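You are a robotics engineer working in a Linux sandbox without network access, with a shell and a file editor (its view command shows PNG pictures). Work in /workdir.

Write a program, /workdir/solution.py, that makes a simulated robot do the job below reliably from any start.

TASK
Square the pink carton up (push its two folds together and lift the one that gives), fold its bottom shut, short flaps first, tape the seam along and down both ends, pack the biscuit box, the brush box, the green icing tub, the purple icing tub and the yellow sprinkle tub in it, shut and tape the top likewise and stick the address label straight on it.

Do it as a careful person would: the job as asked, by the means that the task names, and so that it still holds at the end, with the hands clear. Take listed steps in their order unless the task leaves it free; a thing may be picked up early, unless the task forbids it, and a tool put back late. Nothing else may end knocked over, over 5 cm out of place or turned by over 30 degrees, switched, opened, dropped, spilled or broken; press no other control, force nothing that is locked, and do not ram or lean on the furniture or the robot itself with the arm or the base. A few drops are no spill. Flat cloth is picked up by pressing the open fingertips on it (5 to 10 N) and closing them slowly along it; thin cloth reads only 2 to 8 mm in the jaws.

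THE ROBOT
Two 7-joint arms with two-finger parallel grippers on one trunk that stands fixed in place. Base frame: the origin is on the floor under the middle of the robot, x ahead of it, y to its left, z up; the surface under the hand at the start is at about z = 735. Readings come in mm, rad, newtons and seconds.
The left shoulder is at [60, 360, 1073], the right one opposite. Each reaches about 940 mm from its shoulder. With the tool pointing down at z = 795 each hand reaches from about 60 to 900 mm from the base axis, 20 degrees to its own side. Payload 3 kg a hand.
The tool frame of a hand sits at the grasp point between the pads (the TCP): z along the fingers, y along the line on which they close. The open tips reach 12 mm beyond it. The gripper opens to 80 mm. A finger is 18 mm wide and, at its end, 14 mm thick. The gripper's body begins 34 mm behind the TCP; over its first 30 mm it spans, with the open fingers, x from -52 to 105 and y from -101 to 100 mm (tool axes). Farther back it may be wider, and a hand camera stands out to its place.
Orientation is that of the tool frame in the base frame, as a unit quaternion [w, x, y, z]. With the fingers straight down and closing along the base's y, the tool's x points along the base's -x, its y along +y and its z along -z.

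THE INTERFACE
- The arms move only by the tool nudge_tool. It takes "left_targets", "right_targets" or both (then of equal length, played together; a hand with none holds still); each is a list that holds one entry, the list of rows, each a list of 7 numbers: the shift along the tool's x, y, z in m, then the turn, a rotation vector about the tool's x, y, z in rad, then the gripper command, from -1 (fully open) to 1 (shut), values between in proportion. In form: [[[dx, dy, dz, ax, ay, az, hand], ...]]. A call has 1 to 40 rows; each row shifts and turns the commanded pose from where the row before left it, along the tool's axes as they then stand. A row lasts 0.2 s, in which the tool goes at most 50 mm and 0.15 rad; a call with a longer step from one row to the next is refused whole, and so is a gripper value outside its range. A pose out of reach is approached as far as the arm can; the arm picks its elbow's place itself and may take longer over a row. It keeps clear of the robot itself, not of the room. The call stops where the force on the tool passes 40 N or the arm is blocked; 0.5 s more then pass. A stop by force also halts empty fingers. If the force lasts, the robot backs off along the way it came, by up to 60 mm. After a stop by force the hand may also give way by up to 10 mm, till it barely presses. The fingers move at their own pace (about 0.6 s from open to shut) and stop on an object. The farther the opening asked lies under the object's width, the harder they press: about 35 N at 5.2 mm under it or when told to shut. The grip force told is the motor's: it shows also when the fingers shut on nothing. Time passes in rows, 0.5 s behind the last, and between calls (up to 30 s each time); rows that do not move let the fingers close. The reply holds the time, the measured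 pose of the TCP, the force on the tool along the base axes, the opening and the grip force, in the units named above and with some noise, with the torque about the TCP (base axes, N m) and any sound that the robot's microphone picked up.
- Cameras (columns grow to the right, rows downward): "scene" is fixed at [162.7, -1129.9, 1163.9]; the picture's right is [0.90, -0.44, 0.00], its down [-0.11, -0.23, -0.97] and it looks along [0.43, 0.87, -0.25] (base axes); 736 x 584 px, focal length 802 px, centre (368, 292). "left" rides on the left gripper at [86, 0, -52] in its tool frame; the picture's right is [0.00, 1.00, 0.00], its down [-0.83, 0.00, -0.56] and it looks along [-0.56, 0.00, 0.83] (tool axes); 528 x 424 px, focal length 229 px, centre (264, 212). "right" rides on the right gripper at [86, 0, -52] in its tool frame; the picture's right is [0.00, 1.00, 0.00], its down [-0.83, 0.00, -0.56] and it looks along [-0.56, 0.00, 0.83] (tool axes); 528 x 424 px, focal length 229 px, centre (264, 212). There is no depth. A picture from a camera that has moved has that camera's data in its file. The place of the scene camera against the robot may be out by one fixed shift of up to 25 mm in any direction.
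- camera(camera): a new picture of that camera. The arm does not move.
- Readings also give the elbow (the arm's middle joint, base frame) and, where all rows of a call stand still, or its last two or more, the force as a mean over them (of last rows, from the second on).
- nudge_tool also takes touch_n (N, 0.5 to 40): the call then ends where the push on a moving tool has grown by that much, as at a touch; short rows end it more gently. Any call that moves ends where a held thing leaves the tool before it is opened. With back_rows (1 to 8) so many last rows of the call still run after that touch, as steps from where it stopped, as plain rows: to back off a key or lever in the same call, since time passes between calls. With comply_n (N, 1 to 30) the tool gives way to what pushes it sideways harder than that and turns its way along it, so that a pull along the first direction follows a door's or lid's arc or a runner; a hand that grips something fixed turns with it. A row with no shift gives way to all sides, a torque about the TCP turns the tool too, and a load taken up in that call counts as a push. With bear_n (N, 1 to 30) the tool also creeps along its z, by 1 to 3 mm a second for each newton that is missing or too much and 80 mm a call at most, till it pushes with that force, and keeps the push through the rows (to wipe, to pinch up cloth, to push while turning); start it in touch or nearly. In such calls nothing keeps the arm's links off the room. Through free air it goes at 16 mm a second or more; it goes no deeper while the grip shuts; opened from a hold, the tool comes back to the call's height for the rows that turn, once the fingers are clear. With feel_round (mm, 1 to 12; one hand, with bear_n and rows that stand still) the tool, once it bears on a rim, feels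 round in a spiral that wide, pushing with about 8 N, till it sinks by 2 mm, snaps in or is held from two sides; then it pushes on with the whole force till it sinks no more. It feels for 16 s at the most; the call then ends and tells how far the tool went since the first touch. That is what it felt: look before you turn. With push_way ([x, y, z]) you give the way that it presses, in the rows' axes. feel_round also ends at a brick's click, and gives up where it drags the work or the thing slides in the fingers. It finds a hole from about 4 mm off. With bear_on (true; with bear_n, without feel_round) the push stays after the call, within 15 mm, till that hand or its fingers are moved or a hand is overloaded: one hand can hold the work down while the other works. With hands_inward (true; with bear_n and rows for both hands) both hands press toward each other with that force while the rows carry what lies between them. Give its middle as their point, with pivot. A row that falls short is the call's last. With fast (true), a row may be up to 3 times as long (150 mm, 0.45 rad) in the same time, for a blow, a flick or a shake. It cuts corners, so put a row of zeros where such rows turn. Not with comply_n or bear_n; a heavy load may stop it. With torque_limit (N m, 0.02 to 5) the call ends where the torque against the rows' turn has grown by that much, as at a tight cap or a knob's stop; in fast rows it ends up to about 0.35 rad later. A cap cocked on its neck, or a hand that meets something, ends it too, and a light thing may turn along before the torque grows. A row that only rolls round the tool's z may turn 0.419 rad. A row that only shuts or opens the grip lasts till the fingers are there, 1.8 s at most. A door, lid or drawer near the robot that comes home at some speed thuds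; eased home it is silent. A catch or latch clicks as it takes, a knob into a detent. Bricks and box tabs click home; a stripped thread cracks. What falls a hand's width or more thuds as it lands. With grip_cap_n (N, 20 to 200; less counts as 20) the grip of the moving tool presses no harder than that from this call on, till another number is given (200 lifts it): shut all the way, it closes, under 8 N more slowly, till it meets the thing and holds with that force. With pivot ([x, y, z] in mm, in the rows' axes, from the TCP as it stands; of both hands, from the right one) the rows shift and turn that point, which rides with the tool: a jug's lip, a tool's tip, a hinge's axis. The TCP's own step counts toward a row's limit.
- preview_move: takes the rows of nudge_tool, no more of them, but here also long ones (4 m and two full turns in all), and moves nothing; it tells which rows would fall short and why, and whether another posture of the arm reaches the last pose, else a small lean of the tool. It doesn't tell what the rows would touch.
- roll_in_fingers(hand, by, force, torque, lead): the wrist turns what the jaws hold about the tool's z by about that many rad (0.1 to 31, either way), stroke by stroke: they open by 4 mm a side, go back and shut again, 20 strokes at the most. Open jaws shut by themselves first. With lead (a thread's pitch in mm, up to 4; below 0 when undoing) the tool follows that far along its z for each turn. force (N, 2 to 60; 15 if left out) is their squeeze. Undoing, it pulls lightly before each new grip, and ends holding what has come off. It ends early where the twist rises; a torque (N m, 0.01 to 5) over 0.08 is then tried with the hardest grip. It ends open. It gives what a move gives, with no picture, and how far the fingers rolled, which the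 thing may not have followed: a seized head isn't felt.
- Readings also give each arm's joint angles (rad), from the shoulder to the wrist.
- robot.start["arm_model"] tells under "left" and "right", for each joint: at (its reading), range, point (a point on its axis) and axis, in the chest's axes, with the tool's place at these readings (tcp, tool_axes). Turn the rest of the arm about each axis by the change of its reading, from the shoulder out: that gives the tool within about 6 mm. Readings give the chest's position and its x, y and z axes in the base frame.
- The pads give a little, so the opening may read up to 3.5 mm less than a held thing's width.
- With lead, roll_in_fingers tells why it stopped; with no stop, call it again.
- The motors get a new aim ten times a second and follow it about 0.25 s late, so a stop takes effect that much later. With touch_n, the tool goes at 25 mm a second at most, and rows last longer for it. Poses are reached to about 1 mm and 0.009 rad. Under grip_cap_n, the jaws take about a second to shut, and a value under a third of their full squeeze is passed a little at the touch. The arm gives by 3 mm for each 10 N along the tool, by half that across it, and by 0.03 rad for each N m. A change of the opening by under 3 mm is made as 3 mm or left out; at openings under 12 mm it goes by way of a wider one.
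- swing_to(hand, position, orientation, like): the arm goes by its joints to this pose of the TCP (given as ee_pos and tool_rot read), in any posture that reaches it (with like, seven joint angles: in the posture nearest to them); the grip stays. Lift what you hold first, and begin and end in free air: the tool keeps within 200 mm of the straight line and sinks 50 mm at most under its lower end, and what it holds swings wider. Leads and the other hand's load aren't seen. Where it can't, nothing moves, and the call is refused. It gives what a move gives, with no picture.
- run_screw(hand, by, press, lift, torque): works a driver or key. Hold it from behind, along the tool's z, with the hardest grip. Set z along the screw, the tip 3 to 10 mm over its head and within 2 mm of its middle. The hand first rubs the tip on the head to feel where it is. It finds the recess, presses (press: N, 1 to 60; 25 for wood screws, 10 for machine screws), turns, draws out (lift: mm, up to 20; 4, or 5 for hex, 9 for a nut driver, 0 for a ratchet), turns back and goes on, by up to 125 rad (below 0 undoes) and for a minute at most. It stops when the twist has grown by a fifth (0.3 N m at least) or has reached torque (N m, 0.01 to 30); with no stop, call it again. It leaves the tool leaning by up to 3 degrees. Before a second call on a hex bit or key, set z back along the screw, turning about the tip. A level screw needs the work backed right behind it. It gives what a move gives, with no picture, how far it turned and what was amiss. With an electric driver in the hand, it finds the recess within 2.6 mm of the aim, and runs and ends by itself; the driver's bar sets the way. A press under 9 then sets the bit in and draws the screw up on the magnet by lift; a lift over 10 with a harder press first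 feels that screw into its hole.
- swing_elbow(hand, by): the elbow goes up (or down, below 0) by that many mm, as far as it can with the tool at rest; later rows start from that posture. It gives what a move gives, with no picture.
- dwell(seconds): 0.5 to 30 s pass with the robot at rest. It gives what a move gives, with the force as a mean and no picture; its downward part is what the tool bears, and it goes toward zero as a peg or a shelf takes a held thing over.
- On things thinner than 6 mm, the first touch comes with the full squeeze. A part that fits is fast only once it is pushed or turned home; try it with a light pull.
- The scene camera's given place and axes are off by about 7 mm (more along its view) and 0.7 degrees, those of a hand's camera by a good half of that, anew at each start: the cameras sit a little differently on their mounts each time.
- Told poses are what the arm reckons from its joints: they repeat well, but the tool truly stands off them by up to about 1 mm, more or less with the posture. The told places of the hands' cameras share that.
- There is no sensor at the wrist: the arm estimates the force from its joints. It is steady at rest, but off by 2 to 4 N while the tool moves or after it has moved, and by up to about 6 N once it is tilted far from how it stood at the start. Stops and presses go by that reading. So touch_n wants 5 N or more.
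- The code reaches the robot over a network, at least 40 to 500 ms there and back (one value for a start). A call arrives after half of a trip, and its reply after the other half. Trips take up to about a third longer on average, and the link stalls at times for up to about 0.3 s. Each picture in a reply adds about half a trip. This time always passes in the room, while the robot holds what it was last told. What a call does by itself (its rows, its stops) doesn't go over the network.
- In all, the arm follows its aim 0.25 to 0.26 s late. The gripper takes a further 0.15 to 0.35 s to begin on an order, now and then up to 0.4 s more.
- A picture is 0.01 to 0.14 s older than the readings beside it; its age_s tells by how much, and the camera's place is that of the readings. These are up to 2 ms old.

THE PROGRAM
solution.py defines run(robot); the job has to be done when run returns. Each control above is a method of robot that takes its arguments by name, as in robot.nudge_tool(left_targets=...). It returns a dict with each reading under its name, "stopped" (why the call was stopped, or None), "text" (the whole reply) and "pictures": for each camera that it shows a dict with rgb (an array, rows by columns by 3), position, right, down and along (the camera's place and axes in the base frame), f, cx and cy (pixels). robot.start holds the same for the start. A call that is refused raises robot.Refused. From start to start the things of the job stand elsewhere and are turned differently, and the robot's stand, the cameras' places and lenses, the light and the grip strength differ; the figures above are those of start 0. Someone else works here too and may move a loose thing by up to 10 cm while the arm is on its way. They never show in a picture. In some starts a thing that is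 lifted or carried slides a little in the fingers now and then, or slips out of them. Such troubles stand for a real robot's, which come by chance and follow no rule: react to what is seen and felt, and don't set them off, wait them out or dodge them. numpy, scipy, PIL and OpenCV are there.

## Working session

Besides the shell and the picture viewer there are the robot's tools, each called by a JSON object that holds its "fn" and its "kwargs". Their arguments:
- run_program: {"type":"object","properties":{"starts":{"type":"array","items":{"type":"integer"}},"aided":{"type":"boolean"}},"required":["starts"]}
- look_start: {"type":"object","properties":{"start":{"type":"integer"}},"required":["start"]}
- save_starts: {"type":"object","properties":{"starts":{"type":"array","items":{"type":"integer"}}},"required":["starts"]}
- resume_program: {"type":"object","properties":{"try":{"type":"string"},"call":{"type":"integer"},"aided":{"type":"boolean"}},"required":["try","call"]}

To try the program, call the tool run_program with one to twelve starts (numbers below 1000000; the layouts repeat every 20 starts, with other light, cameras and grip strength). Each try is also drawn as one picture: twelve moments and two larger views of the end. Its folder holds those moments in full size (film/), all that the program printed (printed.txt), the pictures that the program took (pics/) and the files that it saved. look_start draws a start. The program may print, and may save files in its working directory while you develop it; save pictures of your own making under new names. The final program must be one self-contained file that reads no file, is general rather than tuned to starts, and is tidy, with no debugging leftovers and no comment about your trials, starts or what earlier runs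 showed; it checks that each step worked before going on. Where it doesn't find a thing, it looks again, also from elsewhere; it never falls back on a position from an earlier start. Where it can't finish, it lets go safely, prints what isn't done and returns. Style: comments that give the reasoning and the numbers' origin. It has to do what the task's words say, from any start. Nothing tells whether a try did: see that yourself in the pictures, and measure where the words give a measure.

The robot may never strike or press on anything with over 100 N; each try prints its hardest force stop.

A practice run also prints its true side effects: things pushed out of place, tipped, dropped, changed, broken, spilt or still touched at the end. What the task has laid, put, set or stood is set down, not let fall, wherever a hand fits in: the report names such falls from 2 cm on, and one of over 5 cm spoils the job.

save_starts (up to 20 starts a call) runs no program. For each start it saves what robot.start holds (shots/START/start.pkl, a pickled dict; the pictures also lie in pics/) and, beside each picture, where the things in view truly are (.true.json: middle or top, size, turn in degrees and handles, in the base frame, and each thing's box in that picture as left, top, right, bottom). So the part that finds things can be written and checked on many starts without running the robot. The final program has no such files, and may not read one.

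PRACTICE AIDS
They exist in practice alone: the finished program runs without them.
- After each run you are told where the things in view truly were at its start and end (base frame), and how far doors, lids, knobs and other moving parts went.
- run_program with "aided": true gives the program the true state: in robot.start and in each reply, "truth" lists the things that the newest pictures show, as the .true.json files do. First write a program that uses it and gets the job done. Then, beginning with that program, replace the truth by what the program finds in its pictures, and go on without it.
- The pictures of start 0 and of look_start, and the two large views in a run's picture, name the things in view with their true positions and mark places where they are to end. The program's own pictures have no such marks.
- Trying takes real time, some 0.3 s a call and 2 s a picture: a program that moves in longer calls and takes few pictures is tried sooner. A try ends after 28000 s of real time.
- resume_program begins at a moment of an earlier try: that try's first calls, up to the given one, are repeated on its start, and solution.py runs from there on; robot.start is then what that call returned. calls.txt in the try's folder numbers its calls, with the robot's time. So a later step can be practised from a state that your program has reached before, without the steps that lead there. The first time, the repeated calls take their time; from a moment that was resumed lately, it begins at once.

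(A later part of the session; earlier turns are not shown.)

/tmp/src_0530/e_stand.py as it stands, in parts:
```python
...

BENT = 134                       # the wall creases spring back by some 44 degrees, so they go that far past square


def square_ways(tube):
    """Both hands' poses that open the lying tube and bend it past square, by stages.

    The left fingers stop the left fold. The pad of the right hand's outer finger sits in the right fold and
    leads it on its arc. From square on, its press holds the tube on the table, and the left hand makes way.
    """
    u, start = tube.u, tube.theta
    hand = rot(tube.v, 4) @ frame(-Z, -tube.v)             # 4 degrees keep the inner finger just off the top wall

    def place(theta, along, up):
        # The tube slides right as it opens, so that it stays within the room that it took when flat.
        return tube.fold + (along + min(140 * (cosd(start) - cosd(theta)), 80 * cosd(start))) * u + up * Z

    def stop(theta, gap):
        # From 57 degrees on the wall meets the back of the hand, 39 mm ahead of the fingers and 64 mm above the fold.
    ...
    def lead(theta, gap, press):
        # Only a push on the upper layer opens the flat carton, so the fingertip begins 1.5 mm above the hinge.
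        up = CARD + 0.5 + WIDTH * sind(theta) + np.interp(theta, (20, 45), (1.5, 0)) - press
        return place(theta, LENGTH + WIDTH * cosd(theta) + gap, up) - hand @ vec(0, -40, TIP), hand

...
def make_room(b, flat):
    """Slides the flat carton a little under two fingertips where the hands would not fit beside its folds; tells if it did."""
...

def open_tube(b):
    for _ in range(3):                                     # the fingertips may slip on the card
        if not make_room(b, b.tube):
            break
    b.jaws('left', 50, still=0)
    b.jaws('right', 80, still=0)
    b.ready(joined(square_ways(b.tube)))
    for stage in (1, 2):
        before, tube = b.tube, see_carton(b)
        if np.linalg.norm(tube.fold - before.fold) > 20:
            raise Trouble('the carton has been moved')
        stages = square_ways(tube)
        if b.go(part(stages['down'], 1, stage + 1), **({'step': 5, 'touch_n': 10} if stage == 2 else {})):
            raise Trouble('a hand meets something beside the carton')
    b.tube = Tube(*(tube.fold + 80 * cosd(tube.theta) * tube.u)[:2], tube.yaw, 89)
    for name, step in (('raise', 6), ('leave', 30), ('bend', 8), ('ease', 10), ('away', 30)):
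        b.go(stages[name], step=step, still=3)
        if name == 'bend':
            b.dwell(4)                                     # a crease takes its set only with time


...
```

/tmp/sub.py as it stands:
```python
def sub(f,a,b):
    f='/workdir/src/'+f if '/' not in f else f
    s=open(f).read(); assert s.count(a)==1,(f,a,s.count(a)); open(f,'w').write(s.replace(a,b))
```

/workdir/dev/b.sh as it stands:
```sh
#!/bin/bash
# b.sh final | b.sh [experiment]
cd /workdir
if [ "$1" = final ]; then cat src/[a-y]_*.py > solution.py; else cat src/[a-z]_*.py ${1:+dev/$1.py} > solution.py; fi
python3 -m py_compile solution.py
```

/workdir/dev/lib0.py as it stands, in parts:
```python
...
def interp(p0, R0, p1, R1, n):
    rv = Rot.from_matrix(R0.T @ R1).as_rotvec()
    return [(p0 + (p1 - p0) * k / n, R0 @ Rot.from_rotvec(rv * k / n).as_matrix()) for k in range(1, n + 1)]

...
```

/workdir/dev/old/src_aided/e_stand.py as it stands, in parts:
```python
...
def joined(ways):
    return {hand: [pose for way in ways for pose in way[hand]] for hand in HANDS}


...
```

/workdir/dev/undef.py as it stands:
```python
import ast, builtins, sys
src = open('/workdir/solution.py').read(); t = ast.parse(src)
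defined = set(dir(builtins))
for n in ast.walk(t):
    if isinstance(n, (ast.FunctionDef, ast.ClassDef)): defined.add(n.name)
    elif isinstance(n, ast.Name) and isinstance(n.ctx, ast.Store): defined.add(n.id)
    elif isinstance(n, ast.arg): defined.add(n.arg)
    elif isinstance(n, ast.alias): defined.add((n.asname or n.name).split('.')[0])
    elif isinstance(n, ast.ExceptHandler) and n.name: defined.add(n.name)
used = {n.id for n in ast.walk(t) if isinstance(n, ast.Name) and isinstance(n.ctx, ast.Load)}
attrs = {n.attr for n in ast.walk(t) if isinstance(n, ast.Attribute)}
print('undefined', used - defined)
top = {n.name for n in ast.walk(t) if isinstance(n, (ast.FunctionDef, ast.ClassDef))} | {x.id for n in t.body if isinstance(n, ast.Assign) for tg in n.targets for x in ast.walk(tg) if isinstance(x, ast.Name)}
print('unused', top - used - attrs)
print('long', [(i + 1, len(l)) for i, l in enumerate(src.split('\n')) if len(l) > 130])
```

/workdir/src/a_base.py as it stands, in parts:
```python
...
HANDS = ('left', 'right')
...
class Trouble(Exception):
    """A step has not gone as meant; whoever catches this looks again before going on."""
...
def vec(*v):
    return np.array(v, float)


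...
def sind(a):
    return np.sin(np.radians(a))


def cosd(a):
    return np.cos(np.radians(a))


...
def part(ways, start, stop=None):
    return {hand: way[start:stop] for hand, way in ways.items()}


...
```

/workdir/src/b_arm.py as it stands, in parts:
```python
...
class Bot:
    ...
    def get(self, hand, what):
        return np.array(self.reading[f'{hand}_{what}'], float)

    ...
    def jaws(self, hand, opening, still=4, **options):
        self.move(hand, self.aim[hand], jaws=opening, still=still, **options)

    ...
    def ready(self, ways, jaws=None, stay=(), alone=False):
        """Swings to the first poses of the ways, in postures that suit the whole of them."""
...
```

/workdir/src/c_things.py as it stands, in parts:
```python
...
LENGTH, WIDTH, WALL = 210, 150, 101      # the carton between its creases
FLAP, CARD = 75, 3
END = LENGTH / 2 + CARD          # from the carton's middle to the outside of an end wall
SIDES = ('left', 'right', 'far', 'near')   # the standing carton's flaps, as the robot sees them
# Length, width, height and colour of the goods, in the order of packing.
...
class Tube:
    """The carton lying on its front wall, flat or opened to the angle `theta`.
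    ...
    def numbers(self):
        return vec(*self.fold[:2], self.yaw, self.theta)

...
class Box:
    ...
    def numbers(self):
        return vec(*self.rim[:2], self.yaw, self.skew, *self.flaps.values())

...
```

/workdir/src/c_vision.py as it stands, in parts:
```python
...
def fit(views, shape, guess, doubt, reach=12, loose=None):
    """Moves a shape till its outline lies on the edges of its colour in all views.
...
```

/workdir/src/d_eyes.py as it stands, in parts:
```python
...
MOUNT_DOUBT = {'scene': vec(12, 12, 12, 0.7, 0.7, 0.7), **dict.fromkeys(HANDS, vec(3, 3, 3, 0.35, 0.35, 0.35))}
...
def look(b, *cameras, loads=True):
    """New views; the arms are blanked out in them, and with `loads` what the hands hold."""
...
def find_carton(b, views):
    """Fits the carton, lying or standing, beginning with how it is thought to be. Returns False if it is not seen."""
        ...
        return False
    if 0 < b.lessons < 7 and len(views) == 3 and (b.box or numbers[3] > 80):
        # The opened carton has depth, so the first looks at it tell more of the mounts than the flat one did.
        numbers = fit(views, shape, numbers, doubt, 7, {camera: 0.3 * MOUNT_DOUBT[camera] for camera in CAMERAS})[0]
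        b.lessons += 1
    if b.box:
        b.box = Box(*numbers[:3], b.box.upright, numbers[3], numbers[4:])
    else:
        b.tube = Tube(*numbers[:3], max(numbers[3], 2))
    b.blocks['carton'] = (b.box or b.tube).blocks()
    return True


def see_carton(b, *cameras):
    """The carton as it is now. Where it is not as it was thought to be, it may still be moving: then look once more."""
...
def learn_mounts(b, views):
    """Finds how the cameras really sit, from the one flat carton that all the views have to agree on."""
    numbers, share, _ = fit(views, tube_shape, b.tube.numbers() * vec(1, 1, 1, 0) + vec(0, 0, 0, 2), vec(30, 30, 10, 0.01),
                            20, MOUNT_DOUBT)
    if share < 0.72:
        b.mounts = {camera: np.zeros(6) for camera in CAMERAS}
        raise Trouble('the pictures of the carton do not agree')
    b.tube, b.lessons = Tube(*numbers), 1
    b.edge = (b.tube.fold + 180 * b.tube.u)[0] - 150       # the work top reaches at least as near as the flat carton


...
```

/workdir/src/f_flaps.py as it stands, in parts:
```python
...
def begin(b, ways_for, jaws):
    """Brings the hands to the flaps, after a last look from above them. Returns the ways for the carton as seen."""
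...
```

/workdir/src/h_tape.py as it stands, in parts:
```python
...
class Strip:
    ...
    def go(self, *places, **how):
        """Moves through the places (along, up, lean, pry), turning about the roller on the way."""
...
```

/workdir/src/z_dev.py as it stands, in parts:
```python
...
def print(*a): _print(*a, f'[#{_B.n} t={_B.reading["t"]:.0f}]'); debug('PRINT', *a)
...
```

View /tmp/m.png

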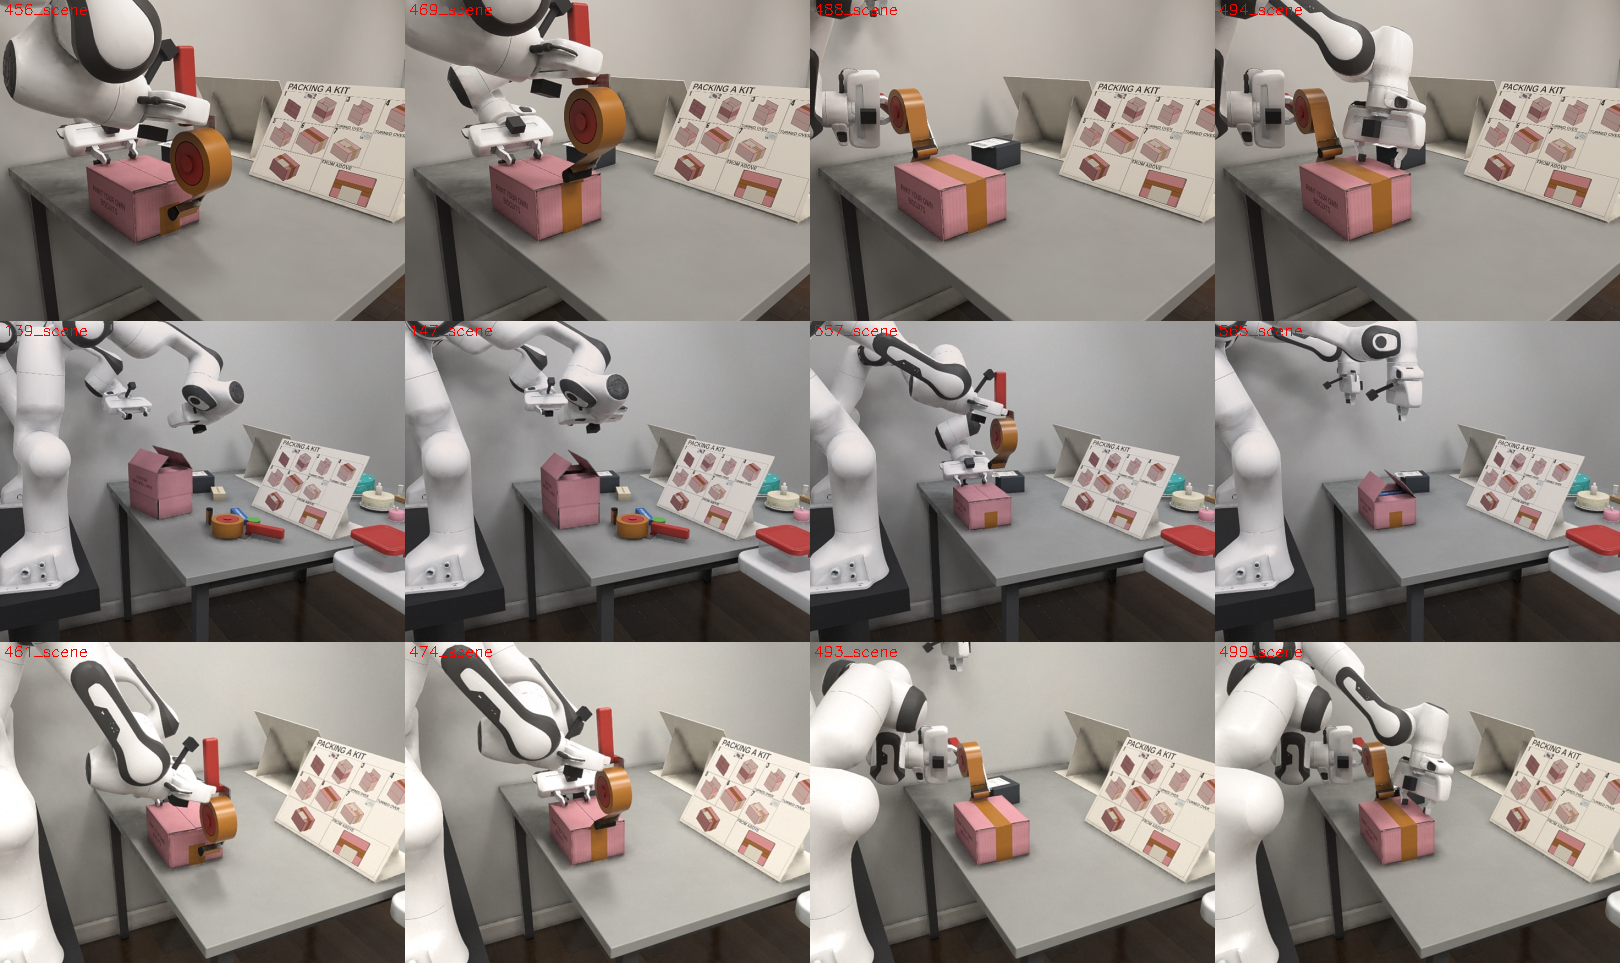

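```bash
cd /workdir; python3 - <<'E'
exec(open('/tmp/sub.py').read())
sub('src/e_stand.py', "def square_ways(tube):", "def square_ways(tube, bite=BITE):")
sub('src/e_stand.py', """BENT = 134                       # the wall creases spring back by some 44 degrees, so they go that far past square
""", """BENT = 134                       # the wall creases spring back by some 44 degrees, so they go that far past square
BITE = 2.3                       # only a push on its upper layer opens the flat carton: the fingertip's height over the hinge
BEGUN = 7                        # so many poses of the raising, up to 33 degrees, tell whether it opens
""")
sub('src/e_stand.py', """
    def place(theta, along, up):
        # The tube slides right as it opens, so that it stays within the room that it took when flat.
        return tube.fold + (along + min(140 * (cosd(start) - cosd(theta)), 80 * cosd(start))) * u + up * Z
""", """
    def place(theta, along, up):
        # Once it has begun to open, the tube slides right, so that it stays within the room that it took when flat.
        return tube.fold + (along + np.clip(190 * (cosd(max(start, 33)) - cosd(theta)), 0, 80 * cosd(start))) * u + up * Z
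""")
sub('src/e_stand.py', """        # Only a push on the upper layer opens the flat carton, so the fingertip begins 1.5 mm above the hinge.
        up = CARD + 0.5 + WIDTH * sind(theta) + np.interp(theta, (20, 45), (1.5, 0)) - press
""", """        up = CARD + 0.5 + WIDTH * sind(theta) + np.interp(theta, (10, 20, 45), (bite, 1.5, 0)) - press
""")
sub('src/d_eyes.py', """        b.tube = Tube(*numbers[:3], max(numbers[3], 2))
""", """        b.tube = Tube(*numbers[:3], numbers[3] if numbers[3] > 6 else FLAT)      # the fit is off by up to 2 degrees
""")
sub('src/c_things.py', """FLAP, CARD = 75, 3
""", """FLAP, CARD = 75, 3
FLAT = 2                         # the angle that the card's thickness leaves between the walls of the flat carton
""")
E
grep -n "0, 0, 0, 2)\|yaw, 2)" src/*.py
cat > dev/esq2.py <<'E'

def probe(b):
    for _ in range(3):
        if not make_room(b, b.tube): break
    b.jaws('left', 50, still=0); b.jaws('right', 80, still=0)
    for bite in (5, 4, -1.5, 0, 1, 3.3, 2.3):
        b.ready(joined(square_ways(b.tube)))
        for stage in (1, 2):
            tube = see_carton(b)
            stages = square_ways(tube, bite)
            b.go(part(stages['down'], 1, stage + 1), **({'step': 5, 'touch_n': 10} if stage == 2 else {}))
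        f0 = [b.get(h, 'contact_force') for h in HANDS]
        b.go(part(stages['raise'], 0, BEGUN), step=6, still=3)
        f = [b.get(h, 'contact_force') for h in HANDS]
        b.tube = Tube(*tube.fold[:2], tube.yaw, 33)
        ok = find_carton(b, look(b))
        t = [round(v['now']) for k, v in b.truth.items() if k.endswith(('left wall', 'right wall', 'back wall'))]
        print('bite', bite, 'start', round(tube.theta, 1), 'F', vec(f[0] @ tube.u, f[1] @ tube.u), 'F0', vec(f0[0] @ tube.u, f0[1] @ tube.u), 'seen', ok, round(b.tube.theta, 1), 'true', t)
        b.go({h: way[BEGUN - 1::-1] + stages['down'][h][::-1] for h, way in stages['raise'].items()}, step=10)
        b.tube = tube
STEPS = (STEPS[0], ('probe', probe))
TRIES = 1
E
dev/b.sh esq2
```

```text
src/d_eyes.py:54:                yield vec(x - 180 * cosd(yaw), y - 180 * sind(yaw), yaw, 2)
src/d_eyes.py:161:    numbers, share, _ = fit(views, tube_shape, b.tube.numbers() * vec(1, 1, 1, 0) + vec(0, 0, 0, 2), vec(30, 30, 10, 0.01),
```

{"fn": "run_program", "kwargs": {"starts": [311,308,131,104], "aided": true}}

```text
start 311: the program ran to its end; ended at 206 s after 145 calls; force stops 0; side effects: none; picture: runs/087_start311/film.png
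truly, at the start (base frame, mm): pink carton middle [644.0, 20.0, 737.0], turned -98.0 degrees; biscuit box middle [847.0, 70.0, 752.0], turned -22.0 degrees; pink carton inside top [600.0, 26.0, 813.0], turned -98.0 degrees; brush box middle [799.0, -85.0, 745.0], turned -105.0 degrees; green icing tub middle [801.0, -210.0, 753.0], turned -62.0 degrees; purple icing tub middle [530.0, 242.0, 753.0], turned 12.0 degrees; yellow sprinkle tub middle [503.0, 333.0, 753.0], turned 116.0 degrees; address label middle [695.0, 291.0, 810.0], turned -97.0 degrees; pink carton back bottom flap middle [534.0, -116.0, 746.0], turned to 0.0 degrees (shut 90.0, open 0.0); pink carton right bottom flap middle [534.0, -146.0, 739.0], turned to -0.0 degrees (shut 90.0, open 0.0); pink carton back wall middle [622.0, -129.0, 746.0], turned to 178.0 degrees (shut 90.0, open 0.0); pink carton right wall middle [618.0, -159.0, 739.0], turned to 2.0 degrees (shut 90.0, open 0.0); label feeder middle [721.0, 287.0, 772.0], turned -97.0 degrees; pink carton right top flap middle [702.0, -171.0, 739.0], turned to -0.0 degrees (shut 90.0, open 0.0); pink carton back top flap middle [710.0, -142.0, 746.0], turned to 0.0 degrees (shut 90.0, open 0.0); pink carton front bottom flap middle [556.0, 33.0, 737.0], turned to 0.0 degrees (shut 90.0, open 0.0)
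truly, at the end (base frame, mm): pink carton middle [606.0, 2.0, 737.0], turned -88.0 degrees; biscuit box middle [847.0, 70.0, 752.0], turned -22.0 degrees; pink carton inside top [561.0, 1.0, 813.0], turned -88.0 degrees; brush box middle [799.0, -85.0, 745.0], turned -105.0 degrees; green icing tub middle [801.0, -210.0, 753.0], turned -62.0 degrees; purple icing tub middle [530.0, 242.0, 753.0], turned 12.0 degrees; yellow sprinkle tub middle [503.0, 333.0, 753.0], turned 116.0 degrees; address label middle [695.0, 291.0, 810.0], turned -97.0 degrees; pink carton back wall middle [611.0, -147.0, 757.0], turned to 173.8 degrees (shut 90.0, open 0.0); pink carton left wall middle [605.0, 33.0, 749.0], turned to 6.2 degrees (shut 90.0, open 0.0); pink carton right wall middle [612.0, -178.0, 745.0], turned to 6.2 degrees (shut 90.0, open 0.0); pink carton left top flap middle [690.0, 36.0, 749.0], turned to 0.0 degrees (shut 90.0, open 0.0); pink carton back top flap middle [700.0, -144.0, 757.0], turned to 0.0 degrees (shut 90.0, open 0.0); pink carton left bottom flap middle [520.0, 30.0, 749.0], turned to 0.0 degrees (shut 90.0, open 0.0); pink carton back bottom flap middle [522.0, -150.0, 757.0], turned to 0.0 degrees (shut 90.0, open 0.0); pink carton right top flap middle [697.0, -175.0, 745.0], turned to -0.0 degrees (shut 90.0, open 0.0)
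truly, parts that move: pink carton back bottom flap turns from 90 (shut) to 0 (open) degrees: 0 at the start, 0 to 0 on the way, 0 at the end; pink carton right bottom flap turns from 90 (shut) to 0 (open) degrees: -0 at the start, -0 to -0 on the way, -0 at the end; pink carton back wall turns from 90 (shut) to 0 (open) degrees: 178 at the start, 146.2 to 178 on the way, 173.8 at the end; pink carton right wall turns from 90 (shut) to 0 (open) degrees: 2 at the start, 2 to 33.8 on the way, 6.2 at the end; pink carton right top flap turns from 90 (shut) to 0 (open) degrees: -0 at the start, -0 to -0 on the way, -0 at the end; pink carton back top flap turns from 90 (shut) to 0 (open) degrees: 0 at the start, 0 to 0 on the way, 0 at the end; pink carton front bottom flap turns from 90 (shut) to 0 (open) degrees: 0 at the start, 0 to 0 on the way, 0 at the end; pink carton left bottom flap turns from 90 (shut) to 0 (open) degrees: 0 at the start, 0 to 0 on the way, 0 at the end
bite 5 start 2 F [0.8 2.1] F0 [1.1 0.4] seen True 2 true [2, 178, 2] [#63 t=79]
bite 4 start 2 F [1.3 0.5] F0 [ 0.5 -0.1] seen True 2 true [2, 178, 2] [#77 t=99]
bite -1.5 start 2 F [-6.4  7.3] F0 [1.8 0.3] seen True 34.6 true [34, 146, 34] [#90 t=119]
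bite 0 start 2 F [-3.6  4.7] F0 [1.1 1.4] seen True 34.4 true [33, 147, 33] [#104 t=139]
bite 1 start 2 F [-4.   4.4] F0 [1.1 0.6] seen True 33.9 true [33, 147, 33] [#118 t=160]
bite 3.3 start 6.4 F [0.7 0.5] F0 [-0.5 -0.6] seen True 6.9 true [6, 174, 6] [#131 t=179]
bite 2.3 start 6.8 F [0.6 2.2] F0 [0.3 1.8] seen True 7.5 true [6, 174, 6] [#144 t=198]
The carton is packed, taped and labelled. [#145 t=206]

start 308: the program ran to its end; ended at 188 s after 111 calls; force stops 0; side effects: none; picture: runs/087_start308/film.png
truly, at the start (base frame, mm): pink carton middle [482.0, 47.0, 737.0], turned -64.0 degrees; biscuit box middle [813.0, 81.0, 752.0], turned 113.0 degrees; pink carton inside top [441.0, 27.0, 813.0], turned -64.0 degrees; brush box middle [711.0, 24.0, 745.0], turned -96.0 degrees; green icing tub middle [657.0, -261.0, 753.0], turned -125.0 degrees; purple icing tub middle [635.0, 215.0, 753.0], turned 71.0 degrees; yellow sprinkle tub middle [439.0, 226.0, 753.0], turned 100.0 degrees; address label middle [726.0, 233.0, 810.0], turned -98.0 degrees; carton leaflet middle [882.0, -215.0, 868.0], turned -94.0 degrees; pink carton right wall middle [560.0, -116.0, 739.0], turned to 2.0 degrees (shut 90.0, open 0.0); pink carton right top flap middle [636.0, -79.0, 739.0], turned to -0.0 degrees (shut 90.0, open 0.0); label feeder middle [752.0, 229.0, 772.0], turned -98.0 degrees; red tape gun middle [562.0, -398.0, 764.0], turned 9.0 degrees; pink carton back wall middle [547.0, -89.0, 746.0], turned to 178.0 degrees (shut 90.0, open 0.0); pink carton back top flap middle [627.0, -50.0, 746.0], turned to 0.0 degrees (shut 90.0, open 0.0); pink carton right bottom flap middle [483.0, -152.0, 739.0], turned to -0.0 degrees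 (shut 90.0, open 0.0)
truly, at the end (base frame, mm): pink carton middle [482.0, 45.0, 737.0], turned -64.0 degrees; biscuit box middle [813.0, 81.0, 752.0], turned 113.0 degrees; pink carton inside top [442.0, 26.0, 813.0], turned -64.0 degrees; brush box middle [711.0, 24.0, 745.0], turned -96.0 degrees; green icing tub middle [657.0, -261.0, 753.0], turned -125.0 degrees; purple icing tub middle [635.0, 215.0, 753.0], turned 71.0 degrees; yellow sprinkle tub middle [439.0, 226.0, 753.0], turned 100.0 degrees; address label middle [726.0, 233.0, 810.0], turned -98.0 degrees; pink carton left wall middle [468.0, 73.0, 750.0], turned to 7.5 degrees (shut 90.0, open 0.0); pink carton back wall middle [548.0, -88.0, 760.0], turned to 172.5 degrees (shut 90.0, open 0.0); pink carton right wall middle [561.0, -116.0, 747.0], turned to 7.5 degrees (shut 90.0, open 0.0); pink carton left top flap middle [544.0, 111.0, 750.0], turned to 0.0 degrees (shut 90.0, open 0.0); pink carton left bottom flap middle [392.0, 35.0, 750.0], turned to 0.0 degrees (shut 90.0, open 0.0); pink carton back bottom flap middle [468.0, -127.0, 760.0], turned to 0.0 degrees (shut 90.0, open 0.0); pink carton back top flap middle [627.0, -48.0, 760.0], turned to 0.0 degrees (shut 90.0, open 0.0); pink carton right bottom flap middle [485.0, -153.0, 747.0], turned to -0.0 degrees (shut 90.0, open 0.0)
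truly, parts that move: pink carton right wall turns from 90 (shut) to 0 (open) degrees: 2 at the start, 2 to 35.2 on the way, 7.5 at the end; pink carton right top flap turns from 90 (shut) to 0 (open) degrees: -0 at the start, -0 to -0 on the way, -0 at the end; pink carton back wall turns from 90 (shut) to 0 (open) degrees: 178 at the start, 144.8 to 178 on the way, 172.5 at the end; pink carton back top flap turns from 90 (shut) to 0 (open) degrees: 0 at the start, 0 to 0 on the way, 0 at the end; pink carton right bottom flap turns from 90 (shut) to 0 (open) degrees: -0 at the start, -0 to -0 on the way, -0 at the end; pink carton back bottom flap turns from 90 (shut) to 0 (open) degrees: 0 at the start, 0 to 0 on the way, 0 at the end; pink carton left top flap turns from 90 (shut) to 0 (open) degrees: 0 at the start, 0 to 0 on the way, 0 at the end; pink carton left wall turns from 90 (shut) to 0 (open) degrees: 2 at the start, 2 to 35.2 on the way, 7.5 at the end
bite 5 start 2 F [ 1.5 -1.1] F0 [ 0.2 -1. ] seen True 2 true [2, 178, 2] [#29 t=44]
bite 4 start 2 F [ 0.3 -1.8] F0 [ 0. -1.] seen True 2 true [2, 178, 2] [#43 t=67]
bite -1.5 start 2 F [-5.5  4.3] F0 [-0.2  0.5] seen True 33.6 true [34, 146, 34] [#56 t=89]
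bite 0 start 2 F [-7.2  5.5] F0 [-0.5 -2.5] seen True 33.5 true [34, 146, 34] [#70 t=113]
bite 1 start 2 F [-4.6  4.3] F0 [-0.4 -1.2] seen True 32.9 true [33, 147, 33] [#84 t=137]
bite 3.3 start 2 F [-3.8  3.8] F0 [ 0.9 -0.5] seen True 33.0 true [33, 147, 33] [#97 t=159]
bite 2.3 start 6.2 F [-3.4  4.5] F0 [ 1.1 -1.5] seen True 35.2 true [35, 145, 35] [#110 t=180]
The carton is packed, taped and labelled. [#111 t=188]

start 131: the program ran to its end; ended at 213 s after 133 calls; force stops 0; side effects: none; picture: runs/087_start131/film.png
truly, at the start (base frame, mm): pink carton middle [644.0, 20.0, 737.0], turned -98.0 degrees; biscuit box middle [847.0, 70.0, 752.0], turned -22.0 degrees; pink carton inside top [600.0, 26.0, 813.0], turned -98.0 degrees; brush box middle [799.0, -85.0, 745.0], turned -105.0 degrees; green icing tub middle [801.0, -210.0, 753.0], turned -62.0 degrees; purple icing tub middle [530.0, 242.0, 753.0], turned 12.0 degrees; yellow sprinkle tub middle [503.0, 333.0, 753.0], turned 116.0 degrees; address label middle [695.0, 291.0, 810.0], turned -97.0 degrees; pink carton back top flap middle [710.0, -142.0, 746.0], turned to 0.0 degrees (shut 90.0, open 0.0); pink carton back wall middle [622.0, -129.0, 746.0], turned to 178.0 degrees (shut 90.0, open 0.0); pink carton right top flap middle [702.0, -171.0, 739.0], turned to -0.0 degrees (shut 90.0, open 0.0); pink carton right wall middle [618.0, -159.0, 739.0], turned to 2.0 degrees (shut 90.0, open 0.0); pink carton back bottom flap middle [534.0, -116.0, 746.0], turned to 0.0 degrees (shut 90.0, open 0.0); pink carton right bottom flap middle [534.0, -146.0, 739.0], turned to -0.0 degrees (shut 90.0, open 0.0); pink carton front top flap middle [732.0, 7.0, 737.0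], turned to 0.0 degrees (shut 90.0, open 0.0); pink carton left top flap middle [733.0, 37.0, 743.0], turned to 0.0 degrees (shut 90.0, open 0.0)
truly, at the end (base frame, mm): pink carton middle [601.0, 15.0, 737.0], turned -88.0 degrees; biscuit box middle [847.0, 70.0, 752.0], turned -22.0 degrees; pink carton inside top [556.0, 14.0, 813.0], turned -88.0 degrees; brush box middle [799.0, -85.0, 745.0], turned -105.0 degrees; green icing tub middle [801.0, -210.0, 753.0], turned -62.0 degrees; purple icing tub middle [530.0, 242.0, 753.0], turned 12.0 degrees; yellow sprinkle tub middle [503.0, 333.0, 753.0], turned 116.0 degrees; address label middle [695.0, 291.0, 810.0], turned -97.0 degrees; pink carton left wall middle [600.0, 46.0, 750.0], turned to 7.3 degrees (shut 90.0, open 0.0); pink carton back wall middle [605.0, -134.0, 760.0], turned to 172.7 degrees (shut 90.0, open 0.0); pink carton right wall middle [606.0, -165.0, 746.0], turned to 7.3 degrees (shut 90.0, open 0.0); pink carton left bottom flap middle [515.0, 43.0, 750.0], turned to 0.0 degrees (shut 90.0, open 0.0); pink carton left top flap middle [685.0, 48.0, 750.0], turned to 0.0 degrees (shut 90.0, open 0.0); pink carton back top flap middle [694.0, -131.0, 760.0], turned to 0.0 degrees (shut 90.0, open 0.0); pink carton back bottom flap middle [516.0, -136.0, 760.0], turned to 0.0 degrees (shut 90.0, open 0.0); pink carton right top flap middle [691.0, -162.0, 746.0], turned to -0.0 degrees (shut 90.0, open 0.0)
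truly, parts that move: pink carton back top flap turns from 90 (shut) to 0 (open) degrees: 0 at the start, 0 to 0 on the way, 0 at the end; pink carton back wall turns from 90 (shut) to 0 (open) degrees: 178 at the start, 144.6 to 178 on the way, 172.7 at the end; pink carton right top flap turns from 90 (shut) to 0 (open) degrees: -0 at the start, -0 to -0 on the way, -0 at the end; pink carton right wall turns from 90 (shut) to 0 (open) degrees: 2 at the start, 2 to 35.4 on the way, 7.3 at the end; pink carton back bottom flap turns from 90 (shut) to 0 (open) degrees: 0 at the start, 0 to 0 on the way, 0 at the end; pink carton right bottom flap turns from 90 (shut) to 0 (open) degrees: -0 at the start, -0 to -0 on the way, -0 at the end; pink carton front top flap turns from 90 (shut) to 0 (open) degrees: 0 at the start, 0 to 0 on the way, 0 at the end; pink carton left top flap turns from 90 (shut) to 0 (open) degrees: 0 at the start, 0 to 0 on the way, 0 at the end
bite 5 start 2 F [ 0.4 -0.4] F0 [-0.1  1.2] seen True 2 true [2, 178, 2] [#51 t=73]
bite 4 start 2 F [-0.8  0.1] F0 [ 1.5 -0.3] seen True 2 true [2, 178, 2] [#65 t=95]
bite -1.5 start 2 F [-8.2  6.9] F0 [-0.3  0.8] seen True 33.8 true [34, 146, 34] [#78 t=117]
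bite 0 start 2 F [-6.8  3.8] F0 [ 0.2 -0.2] seen True 33.4 true [34, 146, 34] [#92 t=140]
bite 1 start 2 F [-4.7  4. ] F0 [-0.2  0.1] seen True 33.6 true [34, 146, 34] [#106 t=162]
bite 3.3 start 6.1 F [-2.5 -0.1] F0 [-0.7 -0.6] seen True 6.4 true [6, 174, 6] [#119 t=184]
bite 2.3 start 6.2 F [-7.2  3.2] F0 [-0.4 -0.1] seen True 35.4 true [35, 145, 35] [#132 t=205]
The carton is packed, taped and labelled. [#133 t=213]

start 104: the program ran to its end; ended at 176 s after 111 calls; force stops 0; side effects: none; picture: runs/087_start104/film.png
truly, at the start (base frame, mm): pink carton middle [505.0, 48.0, 737.0], turned -88.0 degrees; biscuit box middle [765.0, 119.0, 752.0], turned -30.0 degrees; pink carton inside top [460.0, 46.0, 813.0], turned -88.0 degrees; brush box middle [735.0, -85.0, 745.0], turned -105.0 degrees; green icing tub middle [747.0, -213.0, 753.0], turned -69.0 degrees; purple icing tub middle [537.0, 416.0, 753.0], turned -84.0 degrees; yellow sprinkle tub middle [409.0, 281.0, 753.0], turned -60.0 degrees; address label middle [744.0, 262.0, 810.0], turned -62.0 degrees; pink carton left wall middle [504.0, 78.0, 743.0], turned to 2.0 degrees (shut 90.0, open 0.0); pink carton left top flap middle [588.0, 82.0, 743.0], turned to 0.0 degrees (shut 90.0, open 0.0); pink carton left bottom flap middle [419.0, 74.0, 743.0], turned to 0.0 degrees (shut 90.0, open 0.0); red tape gun middle [541.0, -348.0, 764.0], turned 9.0 degrees; pink carton right top flap middle [597.0, -128.0, 739.0], turned to -0.0 degrees (shut 90.0, open 0.0); pink carton back top flap middle [600.0, -98.0, 746.0], turned to 0.0 degrees (shut 90.0, open 0.0); label feeder middle [767.0, 274.0, 772.0], turned -62.0 degrees; pink carton right wall middle [513.0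, -132.0, 739.0], turned to 2.0 degrees (shut 90.0, open 0.0)
truly, at the end (base frame, mm): pink carton middle [506.0, 28.0, 737.0], turned -88.0 degrees; biscuit box middle [765.0, 119.0, 752.0], turned -30.0 degrees; pink carton inside top [462.0, 26.0, 813.0], turned -88.0 degrees; brush box middle [735.0, -85.0, 745.0], turned -105.0 degrees; green icing tub middle [747.0, -213.0, 753.0], turned -69.0 degrees; purple icing tub middle [537.0, 416.0, 753.0], turned -84.0 degrees; yellow sprinkle tub middle [409.0, 281.0, 753.0], turned -60.0 degrees; address label middle [744.0, 262.0, 810.0], turned -62.0 degrees; pink carton left wall middle [505.0, 59.0, 748.0], turned to 5.6 degrees (shut 90.0, open 0.0); pink carton back wall middle [513.0, -121.0, 755.0], turned to 174.4 degrees (shut 90.0, open 0.0); pink carton right wall middle [514.0, -152.0, 744.0], turned to 5.6 degrees (shut 90.0, open 0.0); pink carton left bottom flap middle [420.0, 55.0, 748.0], turned to 0.0 degrees (shut 90.0, open 0.0); pink carton left top flap middle [590.0, 62.0, 748.0], turned to 0.0 degrees (shut 90.0, open 0.0); pink carton back bottom flap middle [424.0, -125.0, 755.0], turned to 0.0 degrees (shut 90.0, open 0.0); pink carton right bottom flap middle [429.0, -155.0, 744.0], turned to -0.0 degrees (shut 90.0, open 0.0); pink carton back top flap middle [601.0, -117.0, 755.0], turned to 0.0 degrees (shut 90.0, open 0.0)
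truly, parts that move: pink carton left wall turns from 90 (shut) to 0 (open) degrees: 2 at the start, 2 to 33.6 on the way, 5.6 at the end; pink carton left top flap turns from 90 (shut) to 0 (open) degrees: 0 at the start, 0 to 0 on the way, 0 at the end; pink carton left bottom flap turns from 90 (shut) to 0 (open) degrees: 0 at the start, 0 to 0 on the way, 0 at the end; pink carton right top flap turns from 90 (shut) to 0 (open) degrees: -0 at the start, -0 to -0 on the way, -0 at the end; pink carton back top flap turns from 90 (shut) to 0 (open) degrees: 0 at the start, 0 to 0 on the way, 0 at the end; pink carton right wall turns from 90 (shut) to 0 (open) degrees: 2 at the start, 2 to 33.6 on the way, 5.6 at the end; pink carton back wall turns from 90 (shut) to 0 (open) degrees: 178 at the start, 146.4 to 178 on the way, 174.4 at the end; pink carton right bottom flap turns from 90 (shut) to 0 (open) degrees: -0 at the start, -0 to -0 on the way, -0 at the end
bite 5 start 2 F [-0.7 -0.4] F0 [ 1.6 -0.6] seen True 2 true [2, 178, 2] [#29 t=40]
bite 4 start 2 F [-0.5  0.5] F0 [ 1.4 -0.9] seen True 2 true [2, 178, 2] [#43 t=62]
bite -1.5 start 2 F [-10.2   8.9] F0 [ 2.4 -0.4] seen True 34.2 true [34, 146, 34] [#56 t=83]
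bite 0 start 2 F [-7.9  9.5] F0 [ 0.8 -1.5] seen True 33.9 true [34, 146, 34] [#70 t=105]
bite 1 start 6.1 F [-0.2  0.5] F0 [ 0.2 -0.2] seen True 6.7 true [5, 175, 5] [#84 t=126]
bite 3.3 start 6.1 F [ 1.2 -0.1] F0 [-0.9 -0.4] seen True 6.9 true [5, 175, 5] [#97 t=147]
bite 2.3 start 6.4 F [-0.1  0.3] F0 [1.  0.2] seen True 7.0 true [6, 174, 6] [#110 t=168]
The carton is packed, taped and labelled. [#111 t=176]
```

```bash
cd /workdir; python3 - <<'E'
exec(open('/tmp/sub.py').read())
f='src/e_stand.py'
sub(f, "def square_ways(tube, bite=BITE):", "def square_ways(tube):")
sub(f, """BITE = 2.3                       # only a push on its upper layer opens the flat carton: the fingertip's height over the hinge
BEGUN = 7                        # so many poses of the raising, up to 33 degrees, tell whether it opens
""", """BEGUN = 7                        # so many poses raise the flat carton to 33 degrees, where it shows whether it gives
""")
sub(f, """        up = CARD + 0.5 + WIDTH * sind(theta) + np.interp(theta, (10, 20, 45), (bite, 1.5, 0)) - press
""", """        # The fingertip rides on the 3 mm edge of the upper layer. To catch that it begins lower, and lower
        # still where the fold's height rests on a fitted angle: one degree of that makes 2.6 mm.
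        dip = np.interp(theta - start, (8, 18), (1 if start == FLAT else 3.6 * cosd(start), 0))
        up = CARD + 0.5 + WIDTH * sind(theta) + np.interp(theta, (20, 45), (1.5, 0)) - dip - press
""")
sub(f, """def open_tube(b):
""", """def gives(b, tube):
    \"\"\"Whether the carton has begun to open. Else the fingertip has slid over the fold, or has lifted it still flat.\"\"\"
    squeeze = (b.get('right', 'contact_force') - b.get('left', 'contact_force')) @ tube.u / 2
    b.tube = Tube(*tube.numbers()[:3], 33)
    return squeeze < 15 and see_carton(b).theta > 22       # opening it takes 4 to 10 N


def open_tube(b):
""")
sub(f, """    b.tube = Tube(*(tube.fold + 80 * cosd(tube.theta) * tube.u)[:2], tube.yaw, 89)
""", """    if tube.theta < 15:
        begin, stages['raise'] = part(stages['raise'], 0, BEGUN), part(stages['raise'], BEGUN)
        b.go(begin, step=6, still=3)
        if not gives(b, tube):
            b.go({hand: way[::-1] + stages['down'][hand][:0:-1] for hand, way in begin.items()}, step=8)
            b.tube = tube
            raise Trouble('the fold does not give')
    b.tube = Tube(*(tube.fold + 80 * cosd(tube.theta) * tube.u)[:2], tube.yaw, 89)
""")
sub('src/d_eyes.py', "y - 180 * sind(yaw), yaw, 2)", "y - 180 * sind(yaw), yaw, FLAT)")
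sub('src/d_eyes.py', """    numbers, share, _ = fit(views, tube_shape, b.tube.numbers() * vec(1, 1, 1, 0) + vec(0, 0, 0, 2), vec(30, 30, 10, 0.01),
                            20, MOUNT_DOUBT)
""", """    numbers, share, _ = fit(views, tube_shape, np.r_[b.tube.numbers()[:3], FLAT], vec(30, 30, 10, 0.01), 20, MOUNT_DOUBT)
""")
sub('src/d_eyes.py', "b.tube, b.lessons = Tube(*numbers), 1", "b.tube, b.lessons = Tube(*numbers[:3], FLAT), 1")
E
sed -n 1,50p src/e_stand.py | grep -n "squeezed\|overlap" ; cat dev/fake.py | head -60
```

```text
34:    def squeezed(theta):
36:        overlap = np.interp(theta, (6, 25, 45), (9, 7, 4))
37:        return stop(theta, -overlap), lead(theta, -overlap, np.interp(theta, (45, 85), (0, 5)))
43:              'raise': [squeezed(a) for a in rising],
"""Dry run on a robot that only integrates its rows, with the eyes stubbed: finds crashes, tells nothing about physics."""
import sys, random
exec(open('/workdir/dev/world.py').read())
class Fake:
    class Refused(Exception): pass
    def __init__(s,i,p):
        s.start=Rb(i).start; s.p=p; s.rng=random.Random(i)
        s.r={k:v for k,v in s.start.items() if k not in('pictures','truth')}; s.r.update(text='',stopped=None); s.n=0
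        s.arms={h:Arm(s.start['arm_model'][h],vec(*s.start['chest position']),sd) for h,sd in zip(HANDS,(1,-1))}
    def pose(s,h):
        w,x,y,z=s.r[h+'_tool_rot']; return vec(*s.r[h+'_ee_pos']),Rotation.from_quat([x,y,z,w]).as_matrix()
    def put(s,h,p,R,q=None):
        x,y,z,w=Rotation.from_matrix(R).as_quat(); s.r[h+'_ee_pos']=p; s.r[h+'_tool_rot']=[w,x,y,z]
        s.r[h+'_joint angles']=s.arms[h].inverse((p,R),np.array([s.r[h+'_joint angles'] if q is None else q]))[0][0]
    def reply(s,dt,**k): s.n+=1; s.r['t']+=dt; return dict(s.r,**k)
    def nudge_tool(s,**k):
        stop=s.rng.random()<(s.p*10 if 'touch_n' in k else s.p)
        for h in HANDS:
            rows=k.get(h+'_targets',[[]])[0]
            for row in rows[:len(rows)//2] if stop else rows:
                assert np.linalg.norm(row[:3])<=0.05 and np.linalg.norm(row[3:6])<=0.15 and abs(row[6])<=1,row
                p,R=s.pose(h); s.put(h,p+R@vec(*row[:3])*1000,R@Rotation.from_rotvec(row[3:6]).as_matrix()); s.r[h+'_grip_width']=max(40*(1-row[6]),W[0])
        return s.reply(1, **({'stopped':'fake stop'} if stop else {}))
    def swing_to(s,hand,position,orientation,like):
        if s.rng.random()<10*s.p: raise s.Refused('fake')
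        w,x,y,z=orientation; s.put(hand,vec(*position),Rotation.from_quat([x,y,z,w]).as_matrix(),like); return s.reply(3)
    def dwell(s,seconds): return s.reply(seconds)
    def camera(s,camera): return dict(s.reply(0.3),pictures={camera:s.start['pictures'][camera]})
W=[10]
_take=Bot.take
def take(s,hand,name,width,balls):
    W[0]=width; _take(s,hand,name,width,balls)
Bot.take=take
def find_carton(b,views):
    if b.tube is None: b.tube=WORLD.tube
    if b.box and FK.rng.random()<0.02: b.box=Box(b.box.rim[0]+40,b.box.rim[1]+40,b.box.yaw,b.box.upright,0,list(b.box.flaps.values())); print('moved')
    b.blocks['carton']=(b.box or b.tube).blocks(); return True
def find(b,name,views): note(b,name,b.places.get(name,WORLD.places.get(name))); return True
def learn_mounts(b,views): b.lessons=1; b.edge=WORLD.edge
def see_held(b,*a): return np.zeros(3)
def lies_inside(b,n,v): return len(v)==1
_taped=taped
def taped(b): _taped(b); return True
def label_on_top(b): b.home(); return vec(0,0,90) if 'label' in b.packed else None
def make_room(b,flat): return False
_drag=Bot.drag
Bot.drag=lambda *a: None
_co=carry_out
def carry_out(b,words,step):
    print('==',words,FK.n,round(time.time()-T0),flush=True); return _co(b,words,step)
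_route=Bot.route
def route(b,hand,pose,posture,refused):
    g,r=_route(b,hand,pose,posture,refused)
    if g<0: import traceback; print('   route',hand,round(g),len(r),[f.name for f in traceback.extract_stack()[-6:-3]],pose[0].round(),posture,b.aim[hand][0].round())
    return g,r
Bot.route=route
for a in sys.argv[1:]:
    i,p=a.split(':'); WORLD=world(int(i)); FK=Fake(int(i),float(p)); T0=time.time(); run(FK)
```

```bash
cd /workdir; dev/b.sh; python3 dev/undef.py; python3 - <<'E'
s=open('/workdir/dev/fake.py').read()
if 'def gives' not in s:
    s=s.replace("def make_room(b,flat): return False\n","def make_room(b,flat): return False\n_gives=gives\ndef gives(b,tube): _gives(b,tube); return FK.rng.random()<0.5\n")
    open('/workdir/dev/fake.py','w').write(s)
E
timeout 550 python3 dev/fake.py 3:0 5:0.02 | grep -v "^==" | cut -c1-200 | head -30
```

```text
undefined set()
unused {'_', '__init__'}
long [(2166, 188), (2167, 224), (2169, 177), (2184, 161), (2185, 193), (2194, 152), (2203, 137), (2209, 197), (2214, 239), (2218, 156), (2219, 173), (2224, 195), (2229, 158)]
The carton is packed, taped and labelled.
While squaring the carton up: a hand meets something beside the carton.
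While squaring the carton up: fake stop.
While squaring the carton up: the fold does not give.
While squaring the carton up: the fold does not give.
While squaring the carton up: fake stop.
   route left -18 4 ['lay', 'park', 'rest'] [ 580.  420. 1200.] [-0.1 -0.1 -0.   1.9 -0.   1.4 -0.1] [ 576.    2. 1185.]
   route left -18 4 ['lay', 'park', 'rest'] [ 580.  420. 1200.] [-0.1 -0.1 -0.   1.9 -0.   1.4 -0.1] [ 576.    2. 1185.]
   route left -18 4 ['lay', 'park', 'rest'] [ 580.  420. 1200.] [ 0.  -0.1 -0.1  1.9 -0.   1.4 -0.1] [ 576.    2. 1185.]
   route left -18 4 ['lay', 'park', 'rest'] [ 580.  420. 1200.] [-0.3 -0.1  0.2  1.9  0.   1.4 -0.1] [ 576.    2. 1185.]
   route left -18 4 ['lay', 'park', 'rest'] [ 580.  420. 1200.] [ 0.2 -0.1 -0.3  1.9 -0.   1.4 -0.1] [ 576.    2. 1185.]
   route left -18 4 ['lay', 'park', 'rest'] [ 580.  420. 1200.] [-0.4 -0.1  0.3  1.9  0.   1.4 -0.1] [ 576.    2. 1185.]
   route left -18 4 ['lay', 'park', 'rest'] [ 580.  420. 1200.] [ 0.4 -0.1 -0.5  1.9 -0.1  1.4 -0.1] [ 576.    2. 1185.]
While taping the bottom: fake stop.
While packing the green icing tub: fake stop.
moved
While packing the brush box: the hand meets something above the brush box.
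While packing the brush box: the hand meets something above the brush box.
moved
While taping the top: fake stop.
While sticking the label on: fake stop.
The carton is packed, taped and labelled.
```

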